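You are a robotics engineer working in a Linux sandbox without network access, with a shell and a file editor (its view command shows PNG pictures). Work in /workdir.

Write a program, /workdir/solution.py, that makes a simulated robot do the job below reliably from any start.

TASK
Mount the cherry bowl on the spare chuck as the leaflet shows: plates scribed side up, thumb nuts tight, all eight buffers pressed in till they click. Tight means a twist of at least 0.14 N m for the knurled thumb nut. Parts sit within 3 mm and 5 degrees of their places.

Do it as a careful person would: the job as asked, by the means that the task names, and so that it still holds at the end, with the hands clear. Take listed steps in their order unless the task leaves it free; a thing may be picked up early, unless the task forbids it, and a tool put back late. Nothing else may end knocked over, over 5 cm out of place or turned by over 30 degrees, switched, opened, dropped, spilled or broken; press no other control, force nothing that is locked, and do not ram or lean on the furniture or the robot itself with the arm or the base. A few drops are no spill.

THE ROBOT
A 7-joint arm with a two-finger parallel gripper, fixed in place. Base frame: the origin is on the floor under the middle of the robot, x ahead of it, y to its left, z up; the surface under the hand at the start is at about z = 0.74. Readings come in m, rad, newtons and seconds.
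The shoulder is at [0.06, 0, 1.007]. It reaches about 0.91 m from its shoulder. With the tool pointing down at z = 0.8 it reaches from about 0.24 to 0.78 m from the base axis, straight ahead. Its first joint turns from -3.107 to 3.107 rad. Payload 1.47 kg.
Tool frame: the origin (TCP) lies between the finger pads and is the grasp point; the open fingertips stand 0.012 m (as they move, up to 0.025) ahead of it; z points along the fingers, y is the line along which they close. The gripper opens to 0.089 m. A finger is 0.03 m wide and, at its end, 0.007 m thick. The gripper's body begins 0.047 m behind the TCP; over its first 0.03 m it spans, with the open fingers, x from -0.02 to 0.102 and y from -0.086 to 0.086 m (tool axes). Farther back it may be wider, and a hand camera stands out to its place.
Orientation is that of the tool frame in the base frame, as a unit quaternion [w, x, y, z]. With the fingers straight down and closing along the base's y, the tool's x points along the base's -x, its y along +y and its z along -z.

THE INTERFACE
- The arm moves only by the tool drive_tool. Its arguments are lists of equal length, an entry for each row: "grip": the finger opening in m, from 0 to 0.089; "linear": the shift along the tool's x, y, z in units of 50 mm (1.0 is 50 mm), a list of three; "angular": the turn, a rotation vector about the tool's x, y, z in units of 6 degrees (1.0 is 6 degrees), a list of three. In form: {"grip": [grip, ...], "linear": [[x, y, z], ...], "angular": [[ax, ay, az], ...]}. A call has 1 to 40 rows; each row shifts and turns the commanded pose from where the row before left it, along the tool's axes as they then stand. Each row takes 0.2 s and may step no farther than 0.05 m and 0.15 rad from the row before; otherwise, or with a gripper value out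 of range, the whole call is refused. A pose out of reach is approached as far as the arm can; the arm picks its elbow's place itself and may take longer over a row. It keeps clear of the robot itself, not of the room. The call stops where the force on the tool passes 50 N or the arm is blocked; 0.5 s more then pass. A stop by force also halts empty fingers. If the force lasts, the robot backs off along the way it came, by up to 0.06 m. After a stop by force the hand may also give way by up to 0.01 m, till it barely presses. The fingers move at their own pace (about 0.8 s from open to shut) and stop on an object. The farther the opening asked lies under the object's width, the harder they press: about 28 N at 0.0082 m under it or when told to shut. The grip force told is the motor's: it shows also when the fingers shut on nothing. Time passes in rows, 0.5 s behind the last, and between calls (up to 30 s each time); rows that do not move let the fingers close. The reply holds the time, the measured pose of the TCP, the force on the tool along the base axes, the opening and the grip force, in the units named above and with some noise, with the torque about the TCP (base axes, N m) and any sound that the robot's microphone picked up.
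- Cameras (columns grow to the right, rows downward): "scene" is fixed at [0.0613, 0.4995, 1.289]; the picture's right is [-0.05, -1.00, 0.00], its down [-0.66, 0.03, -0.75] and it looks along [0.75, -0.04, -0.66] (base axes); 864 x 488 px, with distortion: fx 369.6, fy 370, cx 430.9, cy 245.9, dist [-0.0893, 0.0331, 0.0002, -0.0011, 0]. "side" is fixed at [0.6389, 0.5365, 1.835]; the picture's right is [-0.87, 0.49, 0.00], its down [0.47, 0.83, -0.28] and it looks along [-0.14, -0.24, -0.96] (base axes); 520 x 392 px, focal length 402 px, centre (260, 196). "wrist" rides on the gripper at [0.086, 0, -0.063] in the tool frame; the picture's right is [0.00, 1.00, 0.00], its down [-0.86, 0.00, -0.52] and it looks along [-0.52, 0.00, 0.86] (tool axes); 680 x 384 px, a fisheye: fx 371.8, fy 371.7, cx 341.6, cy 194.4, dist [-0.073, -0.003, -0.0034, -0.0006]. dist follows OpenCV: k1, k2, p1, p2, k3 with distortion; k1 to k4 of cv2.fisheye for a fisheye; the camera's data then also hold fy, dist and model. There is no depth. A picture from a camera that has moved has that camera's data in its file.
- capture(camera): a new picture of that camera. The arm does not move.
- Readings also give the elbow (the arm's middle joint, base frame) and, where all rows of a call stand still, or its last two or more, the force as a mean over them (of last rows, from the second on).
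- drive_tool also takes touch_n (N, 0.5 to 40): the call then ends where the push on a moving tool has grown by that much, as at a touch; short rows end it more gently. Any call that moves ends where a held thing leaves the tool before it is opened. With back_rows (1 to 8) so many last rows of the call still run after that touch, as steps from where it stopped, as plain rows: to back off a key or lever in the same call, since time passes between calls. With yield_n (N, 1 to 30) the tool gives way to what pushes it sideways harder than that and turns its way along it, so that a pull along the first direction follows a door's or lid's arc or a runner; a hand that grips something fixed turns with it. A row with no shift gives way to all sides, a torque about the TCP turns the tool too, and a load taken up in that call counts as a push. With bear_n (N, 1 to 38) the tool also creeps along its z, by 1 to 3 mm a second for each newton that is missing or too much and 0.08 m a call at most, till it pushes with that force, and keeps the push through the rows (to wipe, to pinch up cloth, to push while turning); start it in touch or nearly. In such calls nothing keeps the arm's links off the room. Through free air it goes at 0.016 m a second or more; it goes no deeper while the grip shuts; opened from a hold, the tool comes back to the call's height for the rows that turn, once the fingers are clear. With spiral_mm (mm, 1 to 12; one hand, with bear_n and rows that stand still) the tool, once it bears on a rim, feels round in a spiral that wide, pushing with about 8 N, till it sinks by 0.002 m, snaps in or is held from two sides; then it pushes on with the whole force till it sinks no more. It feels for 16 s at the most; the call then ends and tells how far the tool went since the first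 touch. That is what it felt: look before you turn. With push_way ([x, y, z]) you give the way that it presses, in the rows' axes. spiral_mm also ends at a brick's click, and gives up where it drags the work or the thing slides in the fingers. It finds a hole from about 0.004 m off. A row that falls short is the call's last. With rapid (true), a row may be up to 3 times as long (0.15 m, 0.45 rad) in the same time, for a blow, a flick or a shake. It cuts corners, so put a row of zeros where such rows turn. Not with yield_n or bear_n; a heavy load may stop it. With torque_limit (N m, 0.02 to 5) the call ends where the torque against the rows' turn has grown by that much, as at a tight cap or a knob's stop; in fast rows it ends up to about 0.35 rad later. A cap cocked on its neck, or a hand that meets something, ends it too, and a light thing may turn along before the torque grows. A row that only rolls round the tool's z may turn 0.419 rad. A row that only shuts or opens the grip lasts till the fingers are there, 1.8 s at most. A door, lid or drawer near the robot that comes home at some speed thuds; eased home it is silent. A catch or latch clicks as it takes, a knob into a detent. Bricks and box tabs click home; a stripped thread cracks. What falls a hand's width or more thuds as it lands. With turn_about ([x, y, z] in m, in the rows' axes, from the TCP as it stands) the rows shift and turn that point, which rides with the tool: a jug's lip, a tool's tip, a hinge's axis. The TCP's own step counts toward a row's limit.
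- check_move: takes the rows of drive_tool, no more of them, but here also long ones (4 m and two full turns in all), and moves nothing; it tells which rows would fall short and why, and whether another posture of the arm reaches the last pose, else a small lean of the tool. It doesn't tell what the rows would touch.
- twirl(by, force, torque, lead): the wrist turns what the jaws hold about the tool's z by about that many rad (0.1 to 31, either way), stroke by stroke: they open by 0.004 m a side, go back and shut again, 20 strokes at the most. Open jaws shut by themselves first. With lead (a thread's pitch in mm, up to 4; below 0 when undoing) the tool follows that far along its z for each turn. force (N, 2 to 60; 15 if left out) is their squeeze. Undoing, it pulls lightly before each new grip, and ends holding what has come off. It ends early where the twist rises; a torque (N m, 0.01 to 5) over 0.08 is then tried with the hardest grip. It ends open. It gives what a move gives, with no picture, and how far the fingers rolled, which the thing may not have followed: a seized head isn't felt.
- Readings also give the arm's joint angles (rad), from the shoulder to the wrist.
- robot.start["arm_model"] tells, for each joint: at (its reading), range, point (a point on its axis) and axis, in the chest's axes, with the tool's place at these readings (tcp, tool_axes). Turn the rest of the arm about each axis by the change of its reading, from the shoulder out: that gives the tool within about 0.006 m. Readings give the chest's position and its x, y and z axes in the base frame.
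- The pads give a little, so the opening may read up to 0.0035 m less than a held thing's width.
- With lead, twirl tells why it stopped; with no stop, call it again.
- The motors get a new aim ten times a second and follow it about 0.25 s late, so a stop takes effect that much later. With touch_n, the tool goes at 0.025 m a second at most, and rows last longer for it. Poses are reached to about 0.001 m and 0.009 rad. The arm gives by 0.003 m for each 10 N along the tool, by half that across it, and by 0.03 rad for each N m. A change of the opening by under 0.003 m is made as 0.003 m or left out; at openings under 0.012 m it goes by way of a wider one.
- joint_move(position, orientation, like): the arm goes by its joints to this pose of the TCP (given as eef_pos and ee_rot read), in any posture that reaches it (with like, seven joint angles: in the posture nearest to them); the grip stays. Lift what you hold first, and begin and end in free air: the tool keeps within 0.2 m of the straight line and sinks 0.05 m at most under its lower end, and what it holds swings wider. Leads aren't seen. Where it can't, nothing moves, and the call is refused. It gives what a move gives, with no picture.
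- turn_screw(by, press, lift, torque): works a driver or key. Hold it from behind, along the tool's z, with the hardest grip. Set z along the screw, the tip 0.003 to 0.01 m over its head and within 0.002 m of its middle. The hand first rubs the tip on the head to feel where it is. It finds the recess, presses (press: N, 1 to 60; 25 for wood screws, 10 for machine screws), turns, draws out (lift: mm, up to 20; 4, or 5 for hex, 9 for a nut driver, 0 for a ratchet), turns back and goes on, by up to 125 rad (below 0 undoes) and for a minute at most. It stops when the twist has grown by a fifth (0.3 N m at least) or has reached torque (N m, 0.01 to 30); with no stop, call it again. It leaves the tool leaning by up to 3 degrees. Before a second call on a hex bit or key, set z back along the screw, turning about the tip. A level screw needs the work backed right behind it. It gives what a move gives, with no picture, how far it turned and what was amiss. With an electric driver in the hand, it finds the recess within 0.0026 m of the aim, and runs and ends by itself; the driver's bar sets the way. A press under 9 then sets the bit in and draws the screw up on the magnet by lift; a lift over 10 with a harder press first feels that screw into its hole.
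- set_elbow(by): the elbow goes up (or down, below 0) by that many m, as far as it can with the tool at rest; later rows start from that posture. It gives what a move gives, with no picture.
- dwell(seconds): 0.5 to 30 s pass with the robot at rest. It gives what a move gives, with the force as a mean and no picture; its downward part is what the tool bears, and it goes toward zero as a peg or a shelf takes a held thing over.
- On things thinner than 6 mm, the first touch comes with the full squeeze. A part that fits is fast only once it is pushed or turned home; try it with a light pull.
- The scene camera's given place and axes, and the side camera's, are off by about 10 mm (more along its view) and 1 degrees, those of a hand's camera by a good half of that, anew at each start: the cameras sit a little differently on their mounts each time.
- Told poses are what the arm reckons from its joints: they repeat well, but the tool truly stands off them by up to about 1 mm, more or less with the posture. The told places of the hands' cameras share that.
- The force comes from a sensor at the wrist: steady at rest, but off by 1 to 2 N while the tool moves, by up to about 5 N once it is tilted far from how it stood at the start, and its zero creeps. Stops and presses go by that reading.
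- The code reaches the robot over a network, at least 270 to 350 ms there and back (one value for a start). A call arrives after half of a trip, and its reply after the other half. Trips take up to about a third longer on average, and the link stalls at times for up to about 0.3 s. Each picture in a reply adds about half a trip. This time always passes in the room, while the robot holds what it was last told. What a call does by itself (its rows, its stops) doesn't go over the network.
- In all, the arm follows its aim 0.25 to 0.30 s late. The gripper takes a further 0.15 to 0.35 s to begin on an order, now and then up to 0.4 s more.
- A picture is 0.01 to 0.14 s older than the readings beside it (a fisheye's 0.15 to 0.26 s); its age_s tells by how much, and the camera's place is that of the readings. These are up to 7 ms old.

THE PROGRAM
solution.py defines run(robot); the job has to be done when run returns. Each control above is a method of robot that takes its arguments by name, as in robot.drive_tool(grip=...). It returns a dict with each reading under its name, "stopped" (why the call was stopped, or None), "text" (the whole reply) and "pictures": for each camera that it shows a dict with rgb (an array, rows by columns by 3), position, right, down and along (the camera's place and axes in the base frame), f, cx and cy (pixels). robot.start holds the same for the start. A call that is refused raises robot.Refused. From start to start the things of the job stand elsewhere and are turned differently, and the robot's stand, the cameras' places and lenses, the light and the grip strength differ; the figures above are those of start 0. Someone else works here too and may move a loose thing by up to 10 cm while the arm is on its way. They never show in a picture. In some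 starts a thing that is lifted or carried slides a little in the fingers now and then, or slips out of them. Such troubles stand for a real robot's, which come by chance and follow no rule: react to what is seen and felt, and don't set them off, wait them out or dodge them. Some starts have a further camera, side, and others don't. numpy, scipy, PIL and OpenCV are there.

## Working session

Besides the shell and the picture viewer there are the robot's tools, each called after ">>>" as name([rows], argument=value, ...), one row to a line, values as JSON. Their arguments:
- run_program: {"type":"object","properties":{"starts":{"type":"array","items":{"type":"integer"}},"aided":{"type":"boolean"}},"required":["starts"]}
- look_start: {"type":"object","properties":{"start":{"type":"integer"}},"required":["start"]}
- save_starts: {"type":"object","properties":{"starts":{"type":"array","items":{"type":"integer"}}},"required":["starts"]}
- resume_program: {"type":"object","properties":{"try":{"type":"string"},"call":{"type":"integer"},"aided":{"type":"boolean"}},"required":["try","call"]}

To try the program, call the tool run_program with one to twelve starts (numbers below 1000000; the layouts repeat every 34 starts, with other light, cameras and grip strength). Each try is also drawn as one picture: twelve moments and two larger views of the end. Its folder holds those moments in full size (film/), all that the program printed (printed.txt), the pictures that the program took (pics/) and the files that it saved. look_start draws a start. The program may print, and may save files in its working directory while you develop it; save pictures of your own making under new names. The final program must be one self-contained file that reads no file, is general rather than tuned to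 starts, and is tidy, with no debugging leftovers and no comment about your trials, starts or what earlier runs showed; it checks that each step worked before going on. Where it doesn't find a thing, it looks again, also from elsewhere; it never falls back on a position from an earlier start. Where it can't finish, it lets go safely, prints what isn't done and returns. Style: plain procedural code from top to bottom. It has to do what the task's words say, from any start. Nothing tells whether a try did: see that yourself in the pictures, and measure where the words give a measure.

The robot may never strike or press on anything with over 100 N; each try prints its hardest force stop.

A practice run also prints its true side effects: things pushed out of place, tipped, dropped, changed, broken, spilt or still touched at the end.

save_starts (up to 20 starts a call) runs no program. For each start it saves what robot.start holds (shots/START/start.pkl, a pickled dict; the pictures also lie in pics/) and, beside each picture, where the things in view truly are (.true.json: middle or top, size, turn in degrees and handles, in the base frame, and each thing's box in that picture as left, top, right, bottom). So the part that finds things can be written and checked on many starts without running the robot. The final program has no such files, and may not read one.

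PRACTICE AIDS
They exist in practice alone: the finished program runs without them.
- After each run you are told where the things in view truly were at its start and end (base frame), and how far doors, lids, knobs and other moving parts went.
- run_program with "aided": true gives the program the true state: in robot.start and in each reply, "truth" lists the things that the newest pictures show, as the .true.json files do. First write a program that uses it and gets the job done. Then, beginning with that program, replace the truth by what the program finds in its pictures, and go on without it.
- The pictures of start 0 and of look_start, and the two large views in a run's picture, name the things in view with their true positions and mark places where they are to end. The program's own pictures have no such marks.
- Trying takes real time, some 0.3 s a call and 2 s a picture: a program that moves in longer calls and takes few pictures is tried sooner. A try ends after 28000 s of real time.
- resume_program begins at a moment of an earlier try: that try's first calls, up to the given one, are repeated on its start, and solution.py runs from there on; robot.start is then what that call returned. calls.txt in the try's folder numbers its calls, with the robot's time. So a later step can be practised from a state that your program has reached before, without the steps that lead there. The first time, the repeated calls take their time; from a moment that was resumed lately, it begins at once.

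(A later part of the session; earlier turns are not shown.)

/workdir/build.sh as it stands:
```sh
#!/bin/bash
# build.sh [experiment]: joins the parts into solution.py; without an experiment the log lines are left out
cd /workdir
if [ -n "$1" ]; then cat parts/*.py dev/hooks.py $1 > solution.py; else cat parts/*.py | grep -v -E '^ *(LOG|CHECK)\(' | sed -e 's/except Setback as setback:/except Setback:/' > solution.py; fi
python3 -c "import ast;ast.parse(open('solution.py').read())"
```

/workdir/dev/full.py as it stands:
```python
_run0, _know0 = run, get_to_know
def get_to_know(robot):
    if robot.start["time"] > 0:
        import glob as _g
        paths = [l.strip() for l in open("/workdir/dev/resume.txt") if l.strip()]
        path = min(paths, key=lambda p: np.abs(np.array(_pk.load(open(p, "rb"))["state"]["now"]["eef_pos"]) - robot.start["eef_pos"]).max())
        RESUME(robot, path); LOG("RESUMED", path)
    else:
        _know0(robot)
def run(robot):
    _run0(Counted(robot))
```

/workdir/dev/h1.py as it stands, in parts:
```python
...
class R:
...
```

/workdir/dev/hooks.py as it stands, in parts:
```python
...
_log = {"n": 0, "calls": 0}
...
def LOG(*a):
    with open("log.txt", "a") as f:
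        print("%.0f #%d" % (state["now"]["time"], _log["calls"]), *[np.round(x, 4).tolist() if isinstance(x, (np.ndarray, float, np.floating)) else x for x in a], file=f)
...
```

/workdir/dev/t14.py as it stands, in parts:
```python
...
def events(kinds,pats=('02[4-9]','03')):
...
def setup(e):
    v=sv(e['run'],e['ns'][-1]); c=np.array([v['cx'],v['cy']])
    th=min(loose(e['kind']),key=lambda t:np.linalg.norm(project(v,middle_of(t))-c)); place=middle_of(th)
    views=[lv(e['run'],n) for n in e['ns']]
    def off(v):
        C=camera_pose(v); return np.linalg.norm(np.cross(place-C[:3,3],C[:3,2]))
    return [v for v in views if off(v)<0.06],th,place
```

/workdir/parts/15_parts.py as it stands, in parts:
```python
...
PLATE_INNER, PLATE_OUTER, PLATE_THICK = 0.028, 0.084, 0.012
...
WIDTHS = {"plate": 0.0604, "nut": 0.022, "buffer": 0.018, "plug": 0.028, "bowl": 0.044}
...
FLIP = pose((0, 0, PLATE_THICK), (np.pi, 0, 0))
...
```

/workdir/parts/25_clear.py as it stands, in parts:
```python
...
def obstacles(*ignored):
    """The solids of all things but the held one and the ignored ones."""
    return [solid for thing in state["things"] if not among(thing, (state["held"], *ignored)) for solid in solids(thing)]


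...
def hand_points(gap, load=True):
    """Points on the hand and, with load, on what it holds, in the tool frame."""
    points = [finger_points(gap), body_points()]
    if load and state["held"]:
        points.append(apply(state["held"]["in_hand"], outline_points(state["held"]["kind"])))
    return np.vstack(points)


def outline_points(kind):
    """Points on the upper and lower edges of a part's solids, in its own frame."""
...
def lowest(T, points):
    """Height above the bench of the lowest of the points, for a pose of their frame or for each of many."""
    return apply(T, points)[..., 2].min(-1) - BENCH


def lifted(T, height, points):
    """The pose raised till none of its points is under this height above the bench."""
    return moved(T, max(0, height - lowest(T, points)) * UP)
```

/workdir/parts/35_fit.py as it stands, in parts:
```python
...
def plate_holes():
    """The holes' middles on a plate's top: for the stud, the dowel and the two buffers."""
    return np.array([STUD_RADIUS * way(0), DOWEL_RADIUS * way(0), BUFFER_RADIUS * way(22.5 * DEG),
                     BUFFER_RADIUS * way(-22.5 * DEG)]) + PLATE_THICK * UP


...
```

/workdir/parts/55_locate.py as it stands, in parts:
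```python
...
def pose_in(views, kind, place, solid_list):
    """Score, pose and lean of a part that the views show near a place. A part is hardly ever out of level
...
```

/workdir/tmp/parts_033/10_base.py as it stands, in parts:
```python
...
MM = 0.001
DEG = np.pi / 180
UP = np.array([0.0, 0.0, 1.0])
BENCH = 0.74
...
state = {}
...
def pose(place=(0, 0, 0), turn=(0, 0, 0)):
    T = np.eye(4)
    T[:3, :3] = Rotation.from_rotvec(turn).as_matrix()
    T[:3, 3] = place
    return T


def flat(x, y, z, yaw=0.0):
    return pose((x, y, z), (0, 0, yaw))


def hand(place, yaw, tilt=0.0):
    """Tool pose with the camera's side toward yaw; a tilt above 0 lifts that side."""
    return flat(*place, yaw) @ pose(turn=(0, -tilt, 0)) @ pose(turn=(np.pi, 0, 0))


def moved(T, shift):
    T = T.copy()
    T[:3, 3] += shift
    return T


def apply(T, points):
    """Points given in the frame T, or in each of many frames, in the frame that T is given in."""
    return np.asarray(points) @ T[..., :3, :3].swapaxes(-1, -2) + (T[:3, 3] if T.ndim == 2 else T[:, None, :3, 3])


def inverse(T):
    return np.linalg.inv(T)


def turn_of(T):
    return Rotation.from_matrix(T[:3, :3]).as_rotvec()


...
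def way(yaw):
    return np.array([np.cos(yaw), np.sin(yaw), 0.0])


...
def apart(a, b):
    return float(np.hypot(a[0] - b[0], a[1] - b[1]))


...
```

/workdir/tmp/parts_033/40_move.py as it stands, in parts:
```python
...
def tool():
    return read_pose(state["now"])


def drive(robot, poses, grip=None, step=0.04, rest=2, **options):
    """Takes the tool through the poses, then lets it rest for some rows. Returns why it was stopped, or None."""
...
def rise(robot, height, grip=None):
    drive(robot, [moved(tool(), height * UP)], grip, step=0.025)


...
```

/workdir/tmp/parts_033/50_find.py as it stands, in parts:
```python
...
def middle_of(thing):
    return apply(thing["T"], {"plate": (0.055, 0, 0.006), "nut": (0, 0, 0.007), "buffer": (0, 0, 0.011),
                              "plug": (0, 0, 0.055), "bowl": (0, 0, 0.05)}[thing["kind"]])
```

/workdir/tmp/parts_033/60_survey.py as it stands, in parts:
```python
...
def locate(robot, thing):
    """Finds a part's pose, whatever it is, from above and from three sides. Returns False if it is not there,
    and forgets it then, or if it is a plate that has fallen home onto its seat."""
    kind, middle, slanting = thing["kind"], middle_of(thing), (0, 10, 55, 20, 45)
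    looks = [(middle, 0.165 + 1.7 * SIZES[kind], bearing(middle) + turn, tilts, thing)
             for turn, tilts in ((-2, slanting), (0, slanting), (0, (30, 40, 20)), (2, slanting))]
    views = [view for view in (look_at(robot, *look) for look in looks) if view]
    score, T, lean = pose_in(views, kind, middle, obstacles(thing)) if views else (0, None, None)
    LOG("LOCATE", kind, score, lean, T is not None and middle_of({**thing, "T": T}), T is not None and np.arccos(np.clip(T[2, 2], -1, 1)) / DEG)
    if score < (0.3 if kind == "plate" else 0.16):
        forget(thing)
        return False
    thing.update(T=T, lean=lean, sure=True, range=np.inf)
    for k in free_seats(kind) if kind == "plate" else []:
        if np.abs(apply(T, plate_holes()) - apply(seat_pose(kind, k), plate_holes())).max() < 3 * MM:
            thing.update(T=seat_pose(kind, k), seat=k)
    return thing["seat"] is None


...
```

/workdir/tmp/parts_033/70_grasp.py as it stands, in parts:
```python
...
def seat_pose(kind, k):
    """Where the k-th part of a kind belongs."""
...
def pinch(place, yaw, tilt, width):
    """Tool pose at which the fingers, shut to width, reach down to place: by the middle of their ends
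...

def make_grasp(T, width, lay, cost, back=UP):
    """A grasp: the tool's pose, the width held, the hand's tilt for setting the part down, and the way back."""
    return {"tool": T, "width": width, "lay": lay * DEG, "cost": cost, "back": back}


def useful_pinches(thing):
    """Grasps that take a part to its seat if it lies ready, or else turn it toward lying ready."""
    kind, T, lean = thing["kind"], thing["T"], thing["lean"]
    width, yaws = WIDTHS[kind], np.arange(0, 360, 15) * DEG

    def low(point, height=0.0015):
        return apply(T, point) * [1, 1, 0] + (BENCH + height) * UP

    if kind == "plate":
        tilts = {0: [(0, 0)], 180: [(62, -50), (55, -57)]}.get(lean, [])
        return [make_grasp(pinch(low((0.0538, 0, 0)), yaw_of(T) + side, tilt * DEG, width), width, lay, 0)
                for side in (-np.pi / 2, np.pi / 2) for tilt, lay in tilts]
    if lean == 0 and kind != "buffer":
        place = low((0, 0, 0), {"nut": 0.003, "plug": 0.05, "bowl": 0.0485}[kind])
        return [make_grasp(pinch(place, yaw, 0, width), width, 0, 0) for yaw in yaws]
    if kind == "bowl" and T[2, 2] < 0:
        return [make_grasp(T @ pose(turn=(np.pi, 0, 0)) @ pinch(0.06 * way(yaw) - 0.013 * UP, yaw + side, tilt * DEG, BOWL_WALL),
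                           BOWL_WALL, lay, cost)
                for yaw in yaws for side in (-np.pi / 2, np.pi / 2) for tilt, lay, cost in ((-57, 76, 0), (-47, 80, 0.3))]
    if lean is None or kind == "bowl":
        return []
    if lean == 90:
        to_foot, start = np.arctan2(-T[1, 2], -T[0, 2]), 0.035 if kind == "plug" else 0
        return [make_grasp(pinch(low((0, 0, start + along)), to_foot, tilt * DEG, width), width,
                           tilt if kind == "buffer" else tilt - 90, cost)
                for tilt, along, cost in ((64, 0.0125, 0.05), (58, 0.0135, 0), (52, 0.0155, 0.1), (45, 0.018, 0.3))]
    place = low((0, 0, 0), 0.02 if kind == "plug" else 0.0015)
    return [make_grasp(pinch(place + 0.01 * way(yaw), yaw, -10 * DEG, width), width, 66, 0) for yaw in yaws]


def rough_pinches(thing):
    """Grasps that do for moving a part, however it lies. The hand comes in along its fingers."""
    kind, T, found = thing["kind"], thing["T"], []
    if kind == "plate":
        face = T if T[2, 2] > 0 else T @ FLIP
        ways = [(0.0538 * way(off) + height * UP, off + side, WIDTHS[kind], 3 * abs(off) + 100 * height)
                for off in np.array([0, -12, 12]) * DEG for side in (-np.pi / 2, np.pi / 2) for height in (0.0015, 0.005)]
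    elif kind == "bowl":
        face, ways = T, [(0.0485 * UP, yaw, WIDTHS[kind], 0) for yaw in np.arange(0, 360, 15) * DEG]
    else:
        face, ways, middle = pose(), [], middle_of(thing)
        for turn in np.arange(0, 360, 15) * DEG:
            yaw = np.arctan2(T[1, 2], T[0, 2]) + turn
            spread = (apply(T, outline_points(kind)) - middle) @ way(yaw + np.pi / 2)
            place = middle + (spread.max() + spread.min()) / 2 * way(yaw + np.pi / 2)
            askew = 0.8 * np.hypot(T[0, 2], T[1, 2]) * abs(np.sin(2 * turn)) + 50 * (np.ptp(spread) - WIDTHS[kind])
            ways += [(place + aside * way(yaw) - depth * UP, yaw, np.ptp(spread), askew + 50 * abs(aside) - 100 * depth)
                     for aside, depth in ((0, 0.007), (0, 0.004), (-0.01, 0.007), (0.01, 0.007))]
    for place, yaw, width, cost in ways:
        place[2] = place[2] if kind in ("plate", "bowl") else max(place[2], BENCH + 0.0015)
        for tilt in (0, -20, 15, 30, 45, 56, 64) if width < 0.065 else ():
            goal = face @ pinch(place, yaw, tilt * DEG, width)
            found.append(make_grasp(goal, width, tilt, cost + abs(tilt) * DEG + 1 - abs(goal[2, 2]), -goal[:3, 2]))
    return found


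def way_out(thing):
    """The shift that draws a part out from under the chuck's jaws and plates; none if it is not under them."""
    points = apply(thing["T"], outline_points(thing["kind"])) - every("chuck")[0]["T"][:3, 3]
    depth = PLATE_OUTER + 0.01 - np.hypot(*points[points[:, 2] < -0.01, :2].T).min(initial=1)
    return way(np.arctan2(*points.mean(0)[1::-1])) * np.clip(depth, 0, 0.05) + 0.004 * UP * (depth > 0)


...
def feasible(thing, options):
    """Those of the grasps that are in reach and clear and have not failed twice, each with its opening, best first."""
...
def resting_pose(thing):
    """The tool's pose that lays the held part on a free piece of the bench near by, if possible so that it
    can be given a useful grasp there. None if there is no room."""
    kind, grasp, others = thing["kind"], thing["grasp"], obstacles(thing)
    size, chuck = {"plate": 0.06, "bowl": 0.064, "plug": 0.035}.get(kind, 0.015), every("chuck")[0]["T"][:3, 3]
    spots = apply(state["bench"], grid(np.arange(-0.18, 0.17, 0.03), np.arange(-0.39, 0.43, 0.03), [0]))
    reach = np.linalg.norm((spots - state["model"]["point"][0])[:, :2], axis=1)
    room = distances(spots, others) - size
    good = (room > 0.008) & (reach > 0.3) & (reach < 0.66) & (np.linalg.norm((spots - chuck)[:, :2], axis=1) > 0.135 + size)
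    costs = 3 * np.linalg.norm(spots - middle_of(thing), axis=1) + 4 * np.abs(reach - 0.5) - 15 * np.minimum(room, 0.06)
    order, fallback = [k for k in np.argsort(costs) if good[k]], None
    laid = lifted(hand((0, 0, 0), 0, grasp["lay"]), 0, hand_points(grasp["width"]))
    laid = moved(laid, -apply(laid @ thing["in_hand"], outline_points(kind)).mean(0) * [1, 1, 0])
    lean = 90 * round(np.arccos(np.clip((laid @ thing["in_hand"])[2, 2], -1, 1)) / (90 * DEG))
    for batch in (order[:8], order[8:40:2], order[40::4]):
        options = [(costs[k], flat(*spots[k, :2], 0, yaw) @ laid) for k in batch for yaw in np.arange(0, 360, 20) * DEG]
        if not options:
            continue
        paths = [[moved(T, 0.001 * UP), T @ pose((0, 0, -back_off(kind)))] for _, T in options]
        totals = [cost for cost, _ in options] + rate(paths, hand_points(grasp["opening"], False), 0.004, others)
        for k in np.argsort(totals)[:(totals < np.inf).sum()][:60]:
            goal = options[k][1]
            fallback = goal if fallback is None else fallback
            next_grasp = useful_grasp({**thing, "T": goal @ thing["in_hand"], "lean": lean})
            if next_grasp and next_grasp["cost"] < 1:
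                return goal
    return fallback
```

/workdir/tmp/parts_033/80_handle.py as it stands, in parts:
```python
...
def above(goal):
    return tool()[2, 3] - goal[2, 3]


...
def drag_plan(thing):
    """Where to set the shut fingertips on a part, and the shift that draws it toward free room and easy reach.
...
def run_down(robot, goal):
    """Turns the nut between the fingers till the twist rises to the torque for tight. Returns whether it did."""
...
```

```bash
cd /workdir; python3 - <<'E'
p='parts/70_grasp.py'; s=open(p).read()
old=s[s.index('def make_grasp('):s.index('def useful_pinches')]
new='''def make_grasp(T, width, tilt, cost, back=UP, roll=0.0):
    """A grasp: the tool's pose, the width held, how the hand is turned for setting the part down, and the way back."""
    lay = pose(turn=(roll * DEG, 0, 0)) @ hand((0, 0, 0), 0, tilt * DEG)
    return {"tool": T, "width": width, "lay": lay, "cost": cost, "back": back}


'''
s=s.replace(old,new)
old=s[s.index('def rough_pinches('):s.index('def way_out')]
new='''def rough_pinches(thing):
    """Grasps that do for moving a part, however it lies. The hand comes in along its fingers. A plate that stands
    on edge is taken by its faces and set down aslant, so that it comes to lie."""
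    kind, T, middle, ways = thing["kind"], thing["T"], middle_of(thing), []
    if kind == "plate":
        face = T if T[2, 2] > 0 else T @ FLIP
        ways = [(face @ flat(*(0.0538 * way(off) + height * UP), off + side), WIDTHS[kind], 3 * abs(off) + 100 * height, 0)
                for off in np.array([0, -12, 12]) * DEG for side in (-np.pi / 2, np.pi / 2) for height in (0.0015, 0.005)]
        edge = flat(*middle, np.arctan2(-face[0, 2], face[1, 2])) @ pose(turn=(np.arcsin(face[2, 2]), 0, 0))
        ways += [(edge @ flat(aside, 0, 0.005, yaw), PLATE_THICK, 50 * abs(aside), 40)
                 for aside in (0, -0.015, 0.015) for yaw in (0, np.pi) if face[2, 2] < 0.6]
    elif kind == "bowl":
        ways = [(T @ flat(0, 0, 0.0485, yaw), WIDTHS[kind], 0, 0) for yaw in np.arange(0, 360, 15) * DEG]
    else:
        for turn in np.arange(0, 360, 15) * DEG:
            yaw = np.arctan2(T[1, 2], T[0, 2]) + turn
            spread = (apply(T, outline_points(kind)) - middle) @ way(yaw + np.pi / 2)
            place = middle + (spread.max() + spread.min()) / 2 * way(yaw + np.pi / 2)
            askew = 0.8 * np.hypot(T[0, 2], T[1, 2]) * abs(np.sin(2 * turn)) + 50 * (np.ptp(spread) - WIDTHS[kind])
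            ways += [(flat(*(place + aside * way(yaw))[:2], max(place[2] - depth, BENCH + 0.0015), yaw), np.ptp(spread),
                      askew + 50 * abs(aside) - 100 * depth, 0)
                     for aside, depth in ((0, 0.007), (0, 0.004), (-0.01, 0.007), (0.01, 0.007))]
    found = []
    for frame, width, cost, roll in ways:
        for tilt in (0, -20, 15, 30, 45, 56, 64) if width < 0.065 else ():
            goal = frame @ pinch((0, 0, 0), 0, tilt * DEG, width)
            found.append(make_grasp(goal, width, tilt, cost + abs(tilt) * DEG + 1 - abs(goal[2, 2]), -goal[:3, 2], roll))
    return found


'''
s=s.replace(old,new)
s=s.replace('lifted(hand((0, 0, 0), 0, grasp["lay"]), 0,','lifted(grasp["lay"], 0,')
open(p,'w').write(s)
p='parts/60_survey.py'; s=open(p).read()
s=s.replace('if score < (0.3 if kind == "plate" else 0.16):','if score < (0.3 if kind == "plate" else 0.1 if lean is None else 0.18):')
open(p,'w').write(s)
E
grep -n '"lay"' parts/*.py dev/h1.py
cat > tmp/a.py <<'E'
exec(open('/workdir/dev/t14.py').read())
import time
for run,n,k in (('033_start39',66,'plate'),('033_start37',208,'plug'),('033_start68',160,'plug'),('033_start93',168,'plug')):
    e=[e for e in events((k,),(run,)) if e['ns'][-1]==n][0]
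    views,th,place=setup(e)
    s,T,lean=pose_in(views,k,place,obstacles(th)); th.update(T=T,lean=lean)
    t=time.time(); o=feasible(th,rough_pinches(th)); print(run,s,lean,len(o),time.time()-t)
    for g in o[:3]: print('   ',round(g['cost'],2),g['width'],g['opening'],g['tool'][:3,3],g['tool'][:3,2],'y.n',g['tool'][:3,1]@T[:3,2])
    if o:
        g=o[0]; th.update(grasp=g,in_hand=inverse(g['tool'])@T); state['held']=th; t=time.time(); R=resting_pose(th); print('   rest',R[:3,3],R[:3,2],(R@th['in_hand'])[:3,2],lowest(R,hand_points(g['width'],False)),time.time()-t)
    else: print('   drag',drag_plan(th))
E
python3 tmp/a.py
```

```text
parts/70_grasp.py:33:    return {"tool": T, "width": width, "lay": lay, "cost": cost, "back": back}
parts/70_grasp.py:160:    laid = lifted(grasp["lay"], 0, hand_points(grasp["width"]))
033_start39 0.8571428571428571 None 0 0.2820262908935547
   drag (array([[ 0.9944, -0.1058, -0.    ,  0.5986],
       [-0.1058, -0.9944, -0.    , -0.0718],
       [ 0.    ,  0.    , -1.    ,  0.8314],
       [ 0.    ,  0.    ,  0.    ,  1.    ]]), array([ 0.0104, -0.0591,  0.    ]))
033_start37 0.2049905977921997 None 846 4.182712554931641
    0.66 0.027791054439307274 0.042 [0.4707 0.2852 0.861 ] [ 0. -0. -1.] y.n 8.482442295203852e-17
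    0.79 0.027791054439307274 0.042 [0.4702 0.2845 0.8646] [-0.1968 -0.2797 -0.9397] y.n 8.263884122245761e-17
    0.98 0.045188898609145454 0.06 [0.4661 0.2856 0.8595] [ 0. -0. -1.] y.n 0.3245883240992073
   rest [0.3169 0.4168 0.8093] [ 0.  0. -1.] [-0.6492  0.      0.7606] 0.04427839507486819 48.99986529350281
033_start68 0.31617432405114315 None 588 2.3609375953674316
    0.39 0.027961658622356972 0.042 [0.4506 0.2014 0.866 ] [ 0.  0. -1.] y.n 2.4561241375828996e-16
    0.54 0.02796165862235698 0.042 [0.4506 0.2014 0.866 ] [-0. -0. -1.] y.n 1.614838710209316e-16
    0.56 0.02796165862235698 0.042 [0.451  0.2007 0.869 ] [ 0.1346 -0.221  -0.9659] y.n 1.600412661035968e-16
   rest [0.3855 0.3782 0.7894] [ 0.  0. -1.] [-0.8818  0.3209  0.3457] 0.024384585670003456 0.1744227409362793
033_start93 0.131049212475614 None 522 3.781816005706787
    -0.08 0.028210687035845977 0.042 [0.4545 0.3293 0.8615] [-0.0875 -0.3306 -0.9397] y.n 0.004363201605680759
    -0.08 0.028376752364978386 0.042 [0.4546 0.3302 0.8609] [ 0. -0. -1.] y.n 0.008429058232465847
    -0.0 0.027548757374122518 0.042 [0.4547 0.3306 0.8621] [-0.0015  0.5    -0.866 ] y.n 1.1289340244361927e-16
   rest [0.3073 0.4326 0.8167] [ 0.342   0.     -0.9397] [0.0163 0.0044 0.9999] 0.047816028251779996 0.3208589553833008
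```

```bash
cd /workdir; python3 - <<'E'
p='parts/70_grasp.py'; s=open(p).read()
old=s[s.index('        edge = flat(*middle'):s.index('    elif kind == "bowl":\n        ways = [(T @ flat')]
new='''        edge = flat(0, 0, 0, np.arctan2(-face[0, 2], face[1, 2])) @ pose(turn=(np.arcsin(face[2, 2]), 0, 0))
        pads = apply(T, [r * way(off * DEG) + PLATE_THICK / 2 * UP for r in (0.038, 0.055, 0.072) for off in (-30, 0, 30)])
        ways += [(moved(edge, pad) @ flat(0, 0, -0.008, yaw), PLATE_THICK, 30 * apart(pad, middle), 40)
                 for pad in pads for yaw in (0, np.pi) if face[2, 2] < 0.6 and pad[2] > middle[2] - 0.005]
'''
s=s.replace(old,new)
s=s.replace('''    lean = 90 * round(np.arccos(np.clip((laid @ thing["in_hand"])[2, 2], -1, 1)) / (90 * DEG))
''','''    slant = np.arccos(np.clip((laid @ thing["in_hand"])[2, 2], -1, 1)) / DEG
    lean = next((lean for lean in (0, 90, 180) if abs(slant - lean) < 25), None)
''')
open(p,'w').write(s)
E
python3 tmp/a.py
```

```text
033_start39 0.8571428571428571 None 14 0.4199714660644531
    1.34 0.012 0.026000000000000002 [ 0.598  -0.0728  0.8108] [-0.0139 -0.0012 -0.9999] y.n -0.9999999999999994
    1.46 0.012 0.026000000000000002 [ 0.598  -0.0728  0.8108] [-0.0139 -0.0012 -0.9999] y.n 0.9999999999999994
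    2.1 0.012 0.019 [ 0.598  -0.0728  0.8108] [-0.0139 -0.0012 -0.9999] y.n -0.9999999999999994
   rest [0.5527 0.0976 0.7982] [-0.5567  0.3214 -0.766 ] [-0.6634  0.383   0.6428] 0.030625988043745056 0.2053813934326172
033_start37 0.2049905977921997 None 846 4.3079674243927
    0.66 0.027791054439307274 0.042 [0.4707 0.2852 0.861 ] [ 0. -0. -1.] y.n 8.482442295203852e-17
    0.79 0.027791054439307274 0.042 [0.4702 0.2845 0.8646] [-0.1968 -0.2797 -0.9397] y.n 8.263884122245761e-17
    0.98 0.045188898609145454 0.06 [0.4661 0.2856 0.8595] [ 0. -0. -1.] y.n 0.3245883240992073
   rest [0.3169 0.4168 0.8093] [ 0.  0. -1.] [-0.6492  0.      0.7606] 0.04427839507486819 0.3899211883544922
033_start68 0.31617432405114315 None 588 2.39504075050354
    0.39 0.027961658622356972 0.042 [0.4506 0.2014 0.866 ] [ 0.  0. -1.] y.n 2.4561241375828996e-16
    0.54 0.02796165862235698 0.042 [0.4506 0.2014 0.866 ] [-0. -0. -1.] y.n 1.614838710209316e-16
    0.56 0.02796165862235698 0.042 [0.451  0.2007 0.869 ] [ 0.1346 -0.221  -0.9659] y.n 1.600412661035968e-16
   rest [0.3855 0.3782 0.7894] [ 0.  0. -1.] [-0.8818  0.3209  0.3457] 0.024384585670003456 0.17684245109558105
033_start93 0.131049212475614 None 522 3.3952577114105225
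    -0.08 0.028210687035845977 0.042 [0.4545 0.3293 0.8615] [-0.0875 -0.3306 -0.9397] y.n 0.004363201605680759
    -0.08 0.028376752364978386 0.042 [0.4546 0.3302 0.8609] [ 0. -0. -1.] y.n 0.008429058232465847
    -0.0 0.027548757374122518 0.042 [0.4547 0.3306 0.8621] [-0.0015  0.5    -0.866 ] y.n 1.1289340244361927e-16
   rest [0.3073 0.4326 0.8167] [ 0.342   0.     -0.9397] [0.0163 0.0044 0.9999] 0.047816028251779996 0.3186342716217041
```

```bash
cd /workdir; ls runs/033_start39/c0[01]*.pkl | tr '\n' ' '; printf '%s\n' /workdir/runs/033_start39/c0103.pkl /workdir/runs/033_start37/c0774.pkl /workdir/runs/033_start68/c0669.pkl /workdir/runs/033_start93/c0671.pkl > dev/resume.txt; ./build.sh dev/full.py
```

```text
runs/033_start39/c0036.pkl runs/033_start39/c0048.pkl runs/033_start39/c0060.pkl runs/033_start39/c0074.pkl runs/033_start39/c0090.pkl runs/033_start39/c0103.pkl 
```

>>> resume_program(try="033_start37", call=774)

```text
start 37: the program ran to its end; ended at 3214 s after 107 calls; force stops 0; side effects: none; picture: runs/034_start37/film.png
truly, at the start (base frame, m): quarter plate middle [0.421, 0.135, 0.746], turned 102.0 degrees; quarter plate middle [0.36, 0.588, 0.746], turned 73.0 degrees; quarter plate middle [0.305, 0.266, 0.746], turned 60.0 degrees; quarter plate middle [0.565, 0.61, 0.746], turned -128.0 degrees; padded support plug middle [0.695, -0.092, 0.775], turned -14.0 degrees; upturned cherry bowl middle [0.374, -0.008, 0.769], turned -95.0 degrees; knurled thumb nut middle [0.533, 0.387, 0.747], turned 49.0 degrees; knurled thumb nut middle [0.349, 0.485, 0.747], turned 12.0 degrees; knurled thumb nut middle [0.297, 0.681, 0.747], turned -102.0 degrees; knurled thumb nut middle [0.58, 0.352, 0.747], turned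 44.0 degrees; rubber buffer middle [0.57, 0.193, 0.749], turned 137.0 degrees; rubber buffer middle [0.331, -0.123, 0.749], turned -118.0 degrees; rubber buffer middle [0.317, 0.162, 0.749], turned 92.0 degrees; rubber buffer middle [0.508, -0.078, 0.749], turned -59.0 degrees; rubber buffer middle [0.418, 0.373, 0.749], turned 109.0 degrees; rubber buffer middle [0.632, -0.087, 0.749], turned 109.0 degrees
truly, at the end (base frame, m): quarter plate middle [0.403, 0.263, 0.812], turned -180.0 degrees; quarter plate middle [0.455, 0.315, 0.812], turned 90.0 degrees; quarter plate middle [0.507, 0.263, 0.812], turned 0.0 degrees; quarter plate middle [0.455, 0.211, 0.812], turned -90.0 degrees; padded support plug middle [0.454, 0.262, 0.819], turned 146.0 degrees; upturned cherry bowl middle [0.454, 0.262, 0.847], turned -50.0 degrees; knurled thumb nut middle [0.455, 0.302, 0.825], turned -4.0 degrees; knurled thumb nut middle [0.415, 0.263, 0.825], turned -26.0 degrees; knurled thumb nut middle [0.455, 0.223, 0.825], turned -158.0 degrees; knurled thumb nut middle [0.495, 0.262, 0.825], turned 38.0 degrees; rubber buffer middle [0.387, 0.291, 0.824], turned -108.0 degrees; rubber buffer middle [0.387, 0.234, 0.824], turned -165.0 degrees; rubber buffer middle [0.427, 0.194, 0.824], turned 92.0 degrees; rubber buffer middle [0.523, 0.291, 0.824], turned -11.0 degrees; rubber buffer middle [0.427, 0.331, 0.824], turned 51.0 degrees; rubber buffer middle [0.484, 0.195, 0.824], turned -56.0 degrees
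The bowl is mounted.
```

>>> resume_program(try="033_start68", call=669)

```text
start 68: the program ran to its end; ended at 2847 s after 103 calls; force stops 0; side effects: none; picture: runs/035_start68/film.png
truly, at the start (base frame, m): quarter plate middle [0.446, 0.365, 0.746], turned -171.0 degrees; quarter plate middle [0.621, 0.415, 0.746], turned 91.0 degrees; quarter plate middle [0.382, 0.524, 0.746], turned 170.0 degrees; quarter plate middle [0.616, 0.629, 0.746], turned -44.0 degrees; padded support plug middle [0.429, 0.058, 0.775], turned 59.0 degrees; upturned cherry bowl middle [0.442, -0.078, 0.769], turned -168.0 degrees; knurled thumb nut middle [0.493, 0.478, 0.747], turned 128.0 degrees; knurled thumb nut middle [0.725, 0.403, 0.747], turned 126.0 degrees; knurled thumb nut middle [0.498, 0.524, 0.747], turned 138.0 degrees; knurled thumb nut middle [0.522, 0.594, 0.747], turned -38.0 degrees; rubber buffer middle [0.494, 0.097, 0.749], turned -119.0 degrees; rubber buffer middle [0.642, 0.176, 0.749], turned -118.0 degrees; rubber buffer middle [0.626, 0.124, 0.749], turned -9.0 degrees; rubber buffer middle [0.662, 0.026, 0.749], turned -27.0 degrees; rubber buffer middle [0.428, 0.131, 0.749], turned -111.0 degrees; rubber buffer middle [0.586, -0.203, 0.749], turned -140.0 degrees
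truly, at the end (base frame, m): quarter plate middle [0.505, 0.265, 0.812], turned 90.0 degrees; quarter plate middle [0.557, 0.213, 0.812], turned 0.0 degrees; quarter plate middle [0.453, 0.212, 0.812], turned 180.0 degrees; quarter plate middle [0.505, 0.16, 0.812], turned -90.0 degrees; padded support plug middle [0.504, 0.212, 0.819], turned 90.0 degrees; upturned cherry bowl middle [0.504, 0.212, 0.847], turned -137.0 degrees; knurled thumb nut middle [0.505, 0.253, 0.825], turned 92.0 degrees; knurled thumb nut middle [0.545, 0.213, 0.825], turned 102.0 degrees; knurled thumb nut middle [0.465, 0.213, 0.825], turned 101.0 degrees; knurled thumb nut middle [0.505, 0.173, 0.825], turned -125.0 degrees; rubber buffer middle [0.533, 0.281, 0.824], turned 108.0 degrees; rubber buffer middle [0.573, 0.184, 0.824], turned -42.0 degrees; rubber buffer middle [0.476, 0.144, 0.824], turned -115.0 degrees; rubber buffer middle [0.437, 0.184, 0.824], turned -40.0 degrees; rubber buffer middle [0.437, 0.241, 0.824], turned 160.0 degrees; rubber buffer middle [0.476, 0.281, 0.824], turned 116.0 degrees
The bowl is mounted.
```

>>> resume_program(try="033_start93", call=671)

```text
start 93: the program ran to its end; ended at 3511 s after 259 calls; force stops 0; side effects: none; picture: runs/036_start93/film.png
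truly, at the start (base frame, m): quarter plate middle [0.401, 0.17, 0.746], turned -114.0 degrees; quarter plate middle [0.449, 0.492, 0.746], turned -74.0 degrees; quarter plate middle [0.232, 0.529, 0.746], turned 166.0 degrees; quarter plate middle [0.265, 0.287, 0.746], turned -132.0 degrees; padded support plug middle [0.727, 0.249, 0.775], turned -3.0 degrees; upturned cherry bowl middle [0.592, -0.02, 0.769], turned -58.0 degrees; knurled thumb nut middle [0.095, 0.466, 0.747], turned -140.0 degrees; knurled thumb nut middle [0.17, 0.625, 0.747], turned 119.0 degrees; knurled thumb nut middle [0.131, 0.576, 0.747], turned -86.0 degrees; knurled thumb nut middle [0.324, 0.622, 0.747], turned 74.0 degrees; rubber buffer middle [0.657, 0.148, 0.749], turned 98.0 degrees; rubber buffer middle [0.355, 0.391, 0.749], turned -54.0 degrees; rubber buffer middle [0.574, 0.192, 0.749], turned 176.0 degrees; rubber buffer middle [0.47, 0.233, 0.749], turned 126.0 degrees; rubber buffer middle [0.572, 0.406, 0.749], turned 178.0 degrees; rubber buffer middle [0.562, 0.269, 0.749], turned 109.0 degrees
truly, at the end (base frame, m): quarter plate middle [0.491, 0.294, 0.812], turned -45.0 degrees; quarter plate middle [0.417, 0.367, 0.812], turned 134.0 degrees; quarter plate middle [0.491, 0.367, 0.812], turned 46.0 degrees; quarter plate middle [0.417, 0.293, 0.812], turned -135.0 degrees; padded support plug middle [0.454, 0.33, 0.819], turned 112.0 degrees; upturned cherry bowl middle [0.453, 0.329, 0.847], turned -13.0 degrees; knurled thumb nut middle [0.426, 0.302, 0.825], turned 92.0 degrees; knurled thumb nut middle [0.483, 0.302, 0.825], turned 54.0 degrees; knurled thumb nut middle [0.483, 0.359, 0.825], turned -135.0 degrees; knurled thumb nut middle [0.426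, 0.359, 0.825], turned 51.0 degrees; rubber buffer middle [0.482, 0.398, 0.824], turned -86.0 degrees; rubber buffer middle [0.386, 0.359, 0.824], turned 176.0 degrees; rubber buffer middle [0.523, 0.359, 0.824], turned -34.0 degrees; rubber buffer middle [0.482, 0.263, 0.824], turned 72.0 degrees; rubber buffer middle [0.386, 0.302, 0.824], turned -175.0 degrees; rubber buffer middle [0.426, 0.398, 0.824], turned 84.0 degrees
The bowl is mounted.
```

>>> resume_program(try="033_start39", call=103)

```text
start 39: the program ran to its end; ended at 2124 s after 450 calls; force stops 0; side effects: none; picture: runs/037_start39/film.png
truly, at the start (base frame, m): quarter plate middle [0.431, 0.343, 0.746], turned 113.0 degrees; quarter plate middle [0.341, -0.083, 0.746], turned 103.0 degrees; quarter plate middle [0.32, 0.164, 0.746], turned 143.0 degrees; quarter plate middle [0.518, 0.13, 0.746], turned 4.0 degrees; padded support plug middle [0.448, 0.061, 0.775], turned 151.0 degrees; upturned cherry bowl middle [0.449, -0.415, 0.769], turned 49.0 degrees; knurled thumb nut middle [0.612, 0.206, 0.747], turned 129.0 degrees; knurled thumb nut middle [0.581, 0.304, 0.747], turned -140.0 degrees; knurled thumb nut middle [0.504, 0.033, 0.747], turned 59.0 degrees; knurled thumb nut middle [0.532, 0.252, 0.747], turned 166.0 degrees; rubber buffer middle [0.606, -0.461, 0.749], turned -72.0 degrees; rubber buffer middle [0.602, -0.171, 0.749], turned -90.0 degrees; rubber buffer middle [0.654, -0.037, 0.749], turned 67.0 degrees; rubber buffer middle [0.487, -0.208, 0.749], turned 126.0 degrees; rubber buffer middle [0.599, -0.023, 0.749], turned 102.0 degrees; rubber buffer middle [0.719, -0.287, 0.749], turned 1.0 degrees
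truly, at the end (base frame, m): quarter plate middle [0.505, -0.035, 0.812], turned 90.0 degrees; quarter plate middle [0.453, -0.088, 0.812], turned -180.0 degrees; quarter plate middle [0.557, -0.087, 0.812], turned 0.0 degrees; quarter plate middle [0.505, -0.139, 0.812], turned -90.0 degrees; padded support plug middle [0.504, -0.087, 0.819], turned 136.0 degrees; upturned cherry bowl middle [0.504, -0.088, 0.847], turned 78.0 degrees; knurled thumb nut middle [0.545, -0.087, 0.825], turned 93.0 degrees; knurled thumb nut middle [0.505, -0.127, 0.825], turned 155.0 degrees; knurled thumb nut middle [0.505, -0.047, 0.825], turned 41.0 degrees; knurled thumb nut middle [0.465, -0.087, 0.825], turned 114.0 degrees; rubber buffer middle [0.437, -0.059, 0.824], turned 139.0 degrees; rubber buffer middle [0.534, -0.156, 0.824], turned -60.0 degrees; rubber buffer middle [0.574, -0.059, 0.824], turned 31.0 degrees; rubber buffer middle [0.477, -0.155, 0.824], turned -94.0 degrees; rubber buffer middle [0.533, -0.018, 0.824], turned 47.0 degrees; rubber buffer middle [0.573, -0.115, 0.824], turned -17.0 degrees
The bowl is mounted.
```

```bash
cd /workdir; N=14 ./S 034-037; grep -E "LOCATE|PART|SETB|NOTE|pad" runs/036_start93/log.txt | cut -c1-120
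```

```text
034_start37 3212 #881 {'direct': 3, 'aside': 2, 'spiral': 0} The bowl is mounted.
035_start68 2844 #772 {'direct': 3, 'aside': 1, 'spiral': 0} The bowl is mounted.
036_start93 3508 #930 {'direct': 3, 'aside': 9, 'spiral': 1} The bowl is mounted.
      #731 v179 the plug did not come free
      #747 v183 the plug did not come free
      #763 v187 the plug did not come free
      #780 v191 the plug did not come free
      #797 v195 the plug did not come free
      #813 v199 the plug did not come free
      #830 v203 the plug did not come free
037_start39 2121 #553 {'direct': 18, 'aside': 5, 'spiral': 1} The bowl is mounted.
      #410 v96 unwind
2612 #684 LOCATE plug 0.0 90 [0.4559, 0.5448, 0.754] 90.0
2647 #695 LOCATE plug 0.0 90 [0.6228, 0.3983, 0.754] 90.0
2683 #706 LOCATE plug 0.0328 90 [0.1774, 0.723, 0.754] 90.0
2713 #715 LOCATE plug 0.1253 None [0.4548, 0.3304, 0.8399] 2.2676
2754 #724 LOCATE plug 0.1221 None [0.4548, 0.3301, 0.84] 0.4972
2754 #724 PART plug [0.4548, 0.3301, 0.84] None aside
2790 #731 SETBACK the plug did not come free
2817 #740 LOCATE plug 0.1691 None [0.4508, 0.3211, 0.8442] 12.6281
2817 #740 PART plug [0.4508, 0.3211, 0.8442] None aside
2853 #747 SETBACK the plug did not come free
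2880 #756 LOCATE plug 0.1683 None [0.45, 0.3206, 0.8438] 13.3166
2880 #756 PART plug [0.45, 0.3206, 0.8438] None aside
2916 #763 SETBACK the plug did not come free
2942 #772 LOCATE plug 0.1711 None [0.4508, 0.32, 0.8442] 14.0322
2942 #772 PART plug [0.4508, 0.32, 0.8442] None aside
2981 #780 SETBACK the plug did not come free
3006 #790 LOCATE plug 0.1688 None [0.4495, 0.3195, 0.8436] 13.5262
3006 #790 PART plug [0.4495, 0.3195, 0.8436] None aside
3043 #797 SETBACK the plug did not come free
3069 #806 LOCATE plug 0.1682 None [0.4477, 0.3194, 0.8435] 17.3453
3069 #806 PART plug [0.4477, 0.3194, 0.8435] None aside
3105 #813 SETBACK the plug did not come free
3134 #823 LOCATE plug 0.183 None [0.4468, 0.3185, 0.8443] 17.9628
3134 #823 PART plug [0.4468, 0.3185, 0.8443] None aside
3168 #830 SETBACK the plug did not come free
3196 #839 LOCATE plug 0.1837 None [0.4469, 0.318, 0.8439] 18.3218
3196 #839 PART plug [0.4469, 0.318, 0.8439] None aside
3272 #856 LOCATE plug 0.6241 90 [0.311, 0.4076, 0.754] 90.0
3272 #856 PART plug [0.311, 0.4076, 0.754] 90 aside
3326 #874 LOCATE plug 0.6116 90 [0.2773, 0.4209, 0.754] 90.0
3326 #874 PART plug [0.2773, 0.4209, 0.754] 90 direct
3394 #893 LOCATE plug 0.5144 0 [0.3054, 0.4333, 0.795] 0.0
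3401 #895 PART plug [0.3051, 0.4329, 0.795] 0 direct
3440 #910 pad 1.0
3450 #913 PART bowl [0.5927, -0.0204, 0.79] 0 direct
```

```bash
cd /workdir; python3 - <<'E'
p='parts/70_grasp.py'; s=open(p).read()
old=s[s.index('    depth = PLATE_OUTER + 0.01 -'):s.index('    return way(np.arctan2(*points.mean')]
new='''    radii = np.hypot(*points[points[:, 2] < -0.01, :2].T)
    depth = PLATE_OUTER + 0.01 - radii[radii > 0.035].min(initial=1)
'''
s=s.replace(old,new); open(p,'w').write(s)
p='parts/60_survey.py'; s=open(p).read()
old=s[s.index('    for k in free_seats(kind) if kind == "plate" else []:'):s.index('            thing.update(T=seat_pose(kind, k), seat=k)')]
new='''    marks = plate_holes() if kind == "plate" else np.outer([0, 0.07], UP)
    for k in free_seats(kind) if kind in ("plate", "plug") else []:
        if np.abs(apply(T, marks) - apply(seat_pose(kind, k), marks)).max() < 3 * MM:
'''
s=s.replace(old,new)
s=s.replace("or if it is a plate that has fallen home onto its seat.","or if it is a plate or the plug and has fallen home onto its seat.")
open(p,'w').write(s)
E
cat >> tmp/a.py <<'E'
    print(way_out(th), np.abs(apply(T,np.outer([0,.07],UP))-apply(seat_pose('plug',0),np.outer([0,.07],UP))).max())
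E
python3 tmp/a.py | grep -v "y.n"; grep -E "LOCATE|PART|SETB|NOTE" runs/037_start39/log.txt | cut -c1-120 | head -12; cat runs/037_start39/calls.txt | tail -2; ls -la --time-style=full-iso runs/03[4-7]*/log.txt runs/03[4-7]*/v*.pkl | awk '{print $7,$9}' | sort | awk 'NR==1||NR%40==0'
```

```text
033_start39 0.8571428571428571 None 14 0.37337207794189453
   rest [0.5527 0.0976 0.7982] [-0.5567  0.3214 -0.766 ] [-0.6634  0.383   0.6428] 0.030625988043745056 0.17352604866027832
[0.0061 0.002  0.004 ] 0.09767924110692028
033_start37 0.2049905977921997 None 1013 4.692622661590576
   rest [0.3169 0.4168 0.8093] [ 0.  0. -1.] [-0.6492  0.      0.7606] 0.04427839507486819 0.37945985794067383
[0. 0. 0.] 0.030553029573166746
033_start68 0.31617432405114315 None 588 2.3205175399780273
   rest [0.3855 0.3782 0.7894] [ 0.  0. -1.] [-0.8818  0.3209  0.3457] 0.024384585670003456 0.1808781623840332
[0. 0. 0.] 0.061835250167374234
033_start93 0.131049212475614 None 997 4.642192602157593
   rest [0.3057 0.4326 0.8162] [-0.2432  0.0885 -0.9659] [ 0.0158 -0.0058  0.9999] 0.0478992293500029 0.33133649826049805
[0. 0. 0.] 0.001140632239336803
323 #115 LOCATE plate 0.8571 None [0.5961, -0.0567, 0.7693] 90.0464
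359 #126 LOCATE plate 0.7723 None [0.5962, -0.0568, 0.7692] 89.7692
359 #126 PART plate [0.5962, -0.0568, 0.7692] None aside
418 #144 LOCATE plate 0.7198 180 [0.5414, 0.1208, 0.746] 180.0
418 #144 PART plate [0.5414, 0.1208, 0.746] 180 direct
468 #157 PART plate [0.3164, 0.1651, 0.746] 0 direct
516 #175 PART plate [0.4288, 0.3454, 0.746] 0 direct
582 #199 LOCATE plate 0.847 0 [0.5329, 0.142, 0.746] 0.0
589 #201 PART plate [0.5329, 0.142, 0.746] 0 direct
631 #217 PART nut [0.6311, 0.1227, 0.747] 0 direct
818 #236 PART nut [0.6111, 0.2055, 0.747] 0 direct
1013 #255 PART nut [0.5316, 0.2517, 0.747] 0 direct
552 2121.7 s capture
553 2123.7 s drive_tool
18:55:58.739258072 runs/034_start37/v204.pkl
19:39:50.562633757 runs/035_start68/v163.pkl
20:25:10.696979737 runs/036_start93/v180.pkl
20:34:56.856156301 runs/036_start93/v220.pkl
20:51:41.724600788 runs/037_start39/v063.pkl
21:09:05.543649245 runs/037_start39/v103.pkl
```

```bash
cd /workdir; grep -E "twirl" runs/037_start39/log.txt | head -6 | sed -e 's/ q \[[^]]*\]//' | cut -c1-520; grep -h -o -E "heard: [a-z ]*" runs/02[4-9]*/log.txt runs/03*/log.txt | sort | uniq -c; uptime
```

```text
661 #229    twirl 0 {'by': 24, 'force': 15, 'torque': 0.22, 'lead': 1.0} [0.5052, -0.0469, 0.8512] F [-0.1, -0.4, -0.4] M [0.07, -0.01, 0.01] gap 0.0324 0.1 ['fingers rolled: 20.071', 'strokes: 7']
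724 #230    twirl 0 {'by': 24, 'force': 15, 'torque': 0.22, 'lead': 1.0} [0.5044, -0.0468, 0.8486] F [-0.2, -0.2, -0.4] M [0.03, -0.05, 0.0] gap 0.0324 0.1 ['fingers rolled: 15.708', 'strokes: 6']
784 #231    twirl 0 {'by': 24, 'force': 15, 'torque': 0.22, 'lead': 1.0} [0.5039, -0.0468, 0.848] F [0.0, -0.1, -0.8] M [0.02, 0.0, 0.0] gap 0.0324 0.1 ['fingers rolled: 1.902', 'strokes: 3', 'stopped: the twist at the wrist rose to the torque asked for']
846 #248    twirl 0 {'by': 24, 'force': 15, 'torque': 0.22, 'lead': 1.0} [0.5451, -0.0876, 0.8503] F [-0.1, 0.1, -0.6] M [0.01, -0.02, 0.0] gap 0.0324 0.0 ['fingers rolled: 17.104', 'strokes: 6']
907 #249    twirl 0 {'by': 24, 'force': 15, 'torque': 0.22, 'lead': 1.0} [0.545, -0.0874, 0.848] F [0.2, 0.0, -0.6] M [0.01, 0.03, 0.0] gap 0.0324 0.1 ['fingers rolled: 15.708', 'strokes: 6']
968 #250    twirl 0 {'by': 24, 'force': 15, 'torque': 0.22, 'lead': 1.0} [0.5444, -0.0872, 0.847] F [0.0, 0.0, -0.6] M [0.0, 0.02, -0.01] gap 0.0324 0.0 ['fingers rolled: 4.957', 'strokes: 4', 'stopped: the twist at the wrist rose to the torque asked for']
    328 heard: snap
      2 heard: thud
 21:18:57 up 16:21,  0 users,  load average: 0.55, 0.25, 0.08
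```

```bash
cd /workdir; cat > dev/nuttest.py <<'E'
exec(open("/workdir/dev/full.py").read())
_seat_nut0 = seat_nut
def seat_nut(robot, thing, k, T):
    _seat_nut0(robot, thing, k, T)
    if _log.get("nuttest"): return
    _log["nuttest"] = 1
    goal = T @ inverse(thing["in_hand"])
    drive(robot, [moved(tool(), -above(goal) * UP)], touch_n=4)
    drive(robot, [], 0, rest=1); drive(robot, [], rest=3)
    start, m0, curve = tool(), state["now"]["moment"][2], []
    for j in range(1, 15):
        robot_r = robot.drive_tool(grip=[0] * 3, linear=[[0, 0, 0]] * 3, angular=[[0, 0, -0.012 / (6 * DEG)], [0, 0, 0], [0, 0, 0]])
        state["now"] = robot_r
        curve.append((round(float(turn_of(inverse(start) @ tool())[2]), 3), round(robot_r["moment"][2] - m0, 2)))
    LOG("NOTE undo", max(abs(c[1]) for c in curve), [c[1] for c in curve], curve[-1][0])
    drive(robot, [], thing["grasp"]["opening"], rest=1)
    LOG("NOTE retight", run_down(robot, goal))
    drive(robot, [], thing["grasp"]["opening"], rest=1)
    rise(robot, 0.04 - above(goal))
E
./build.sh dev/nuttest.py
```

```text
(no output)
```

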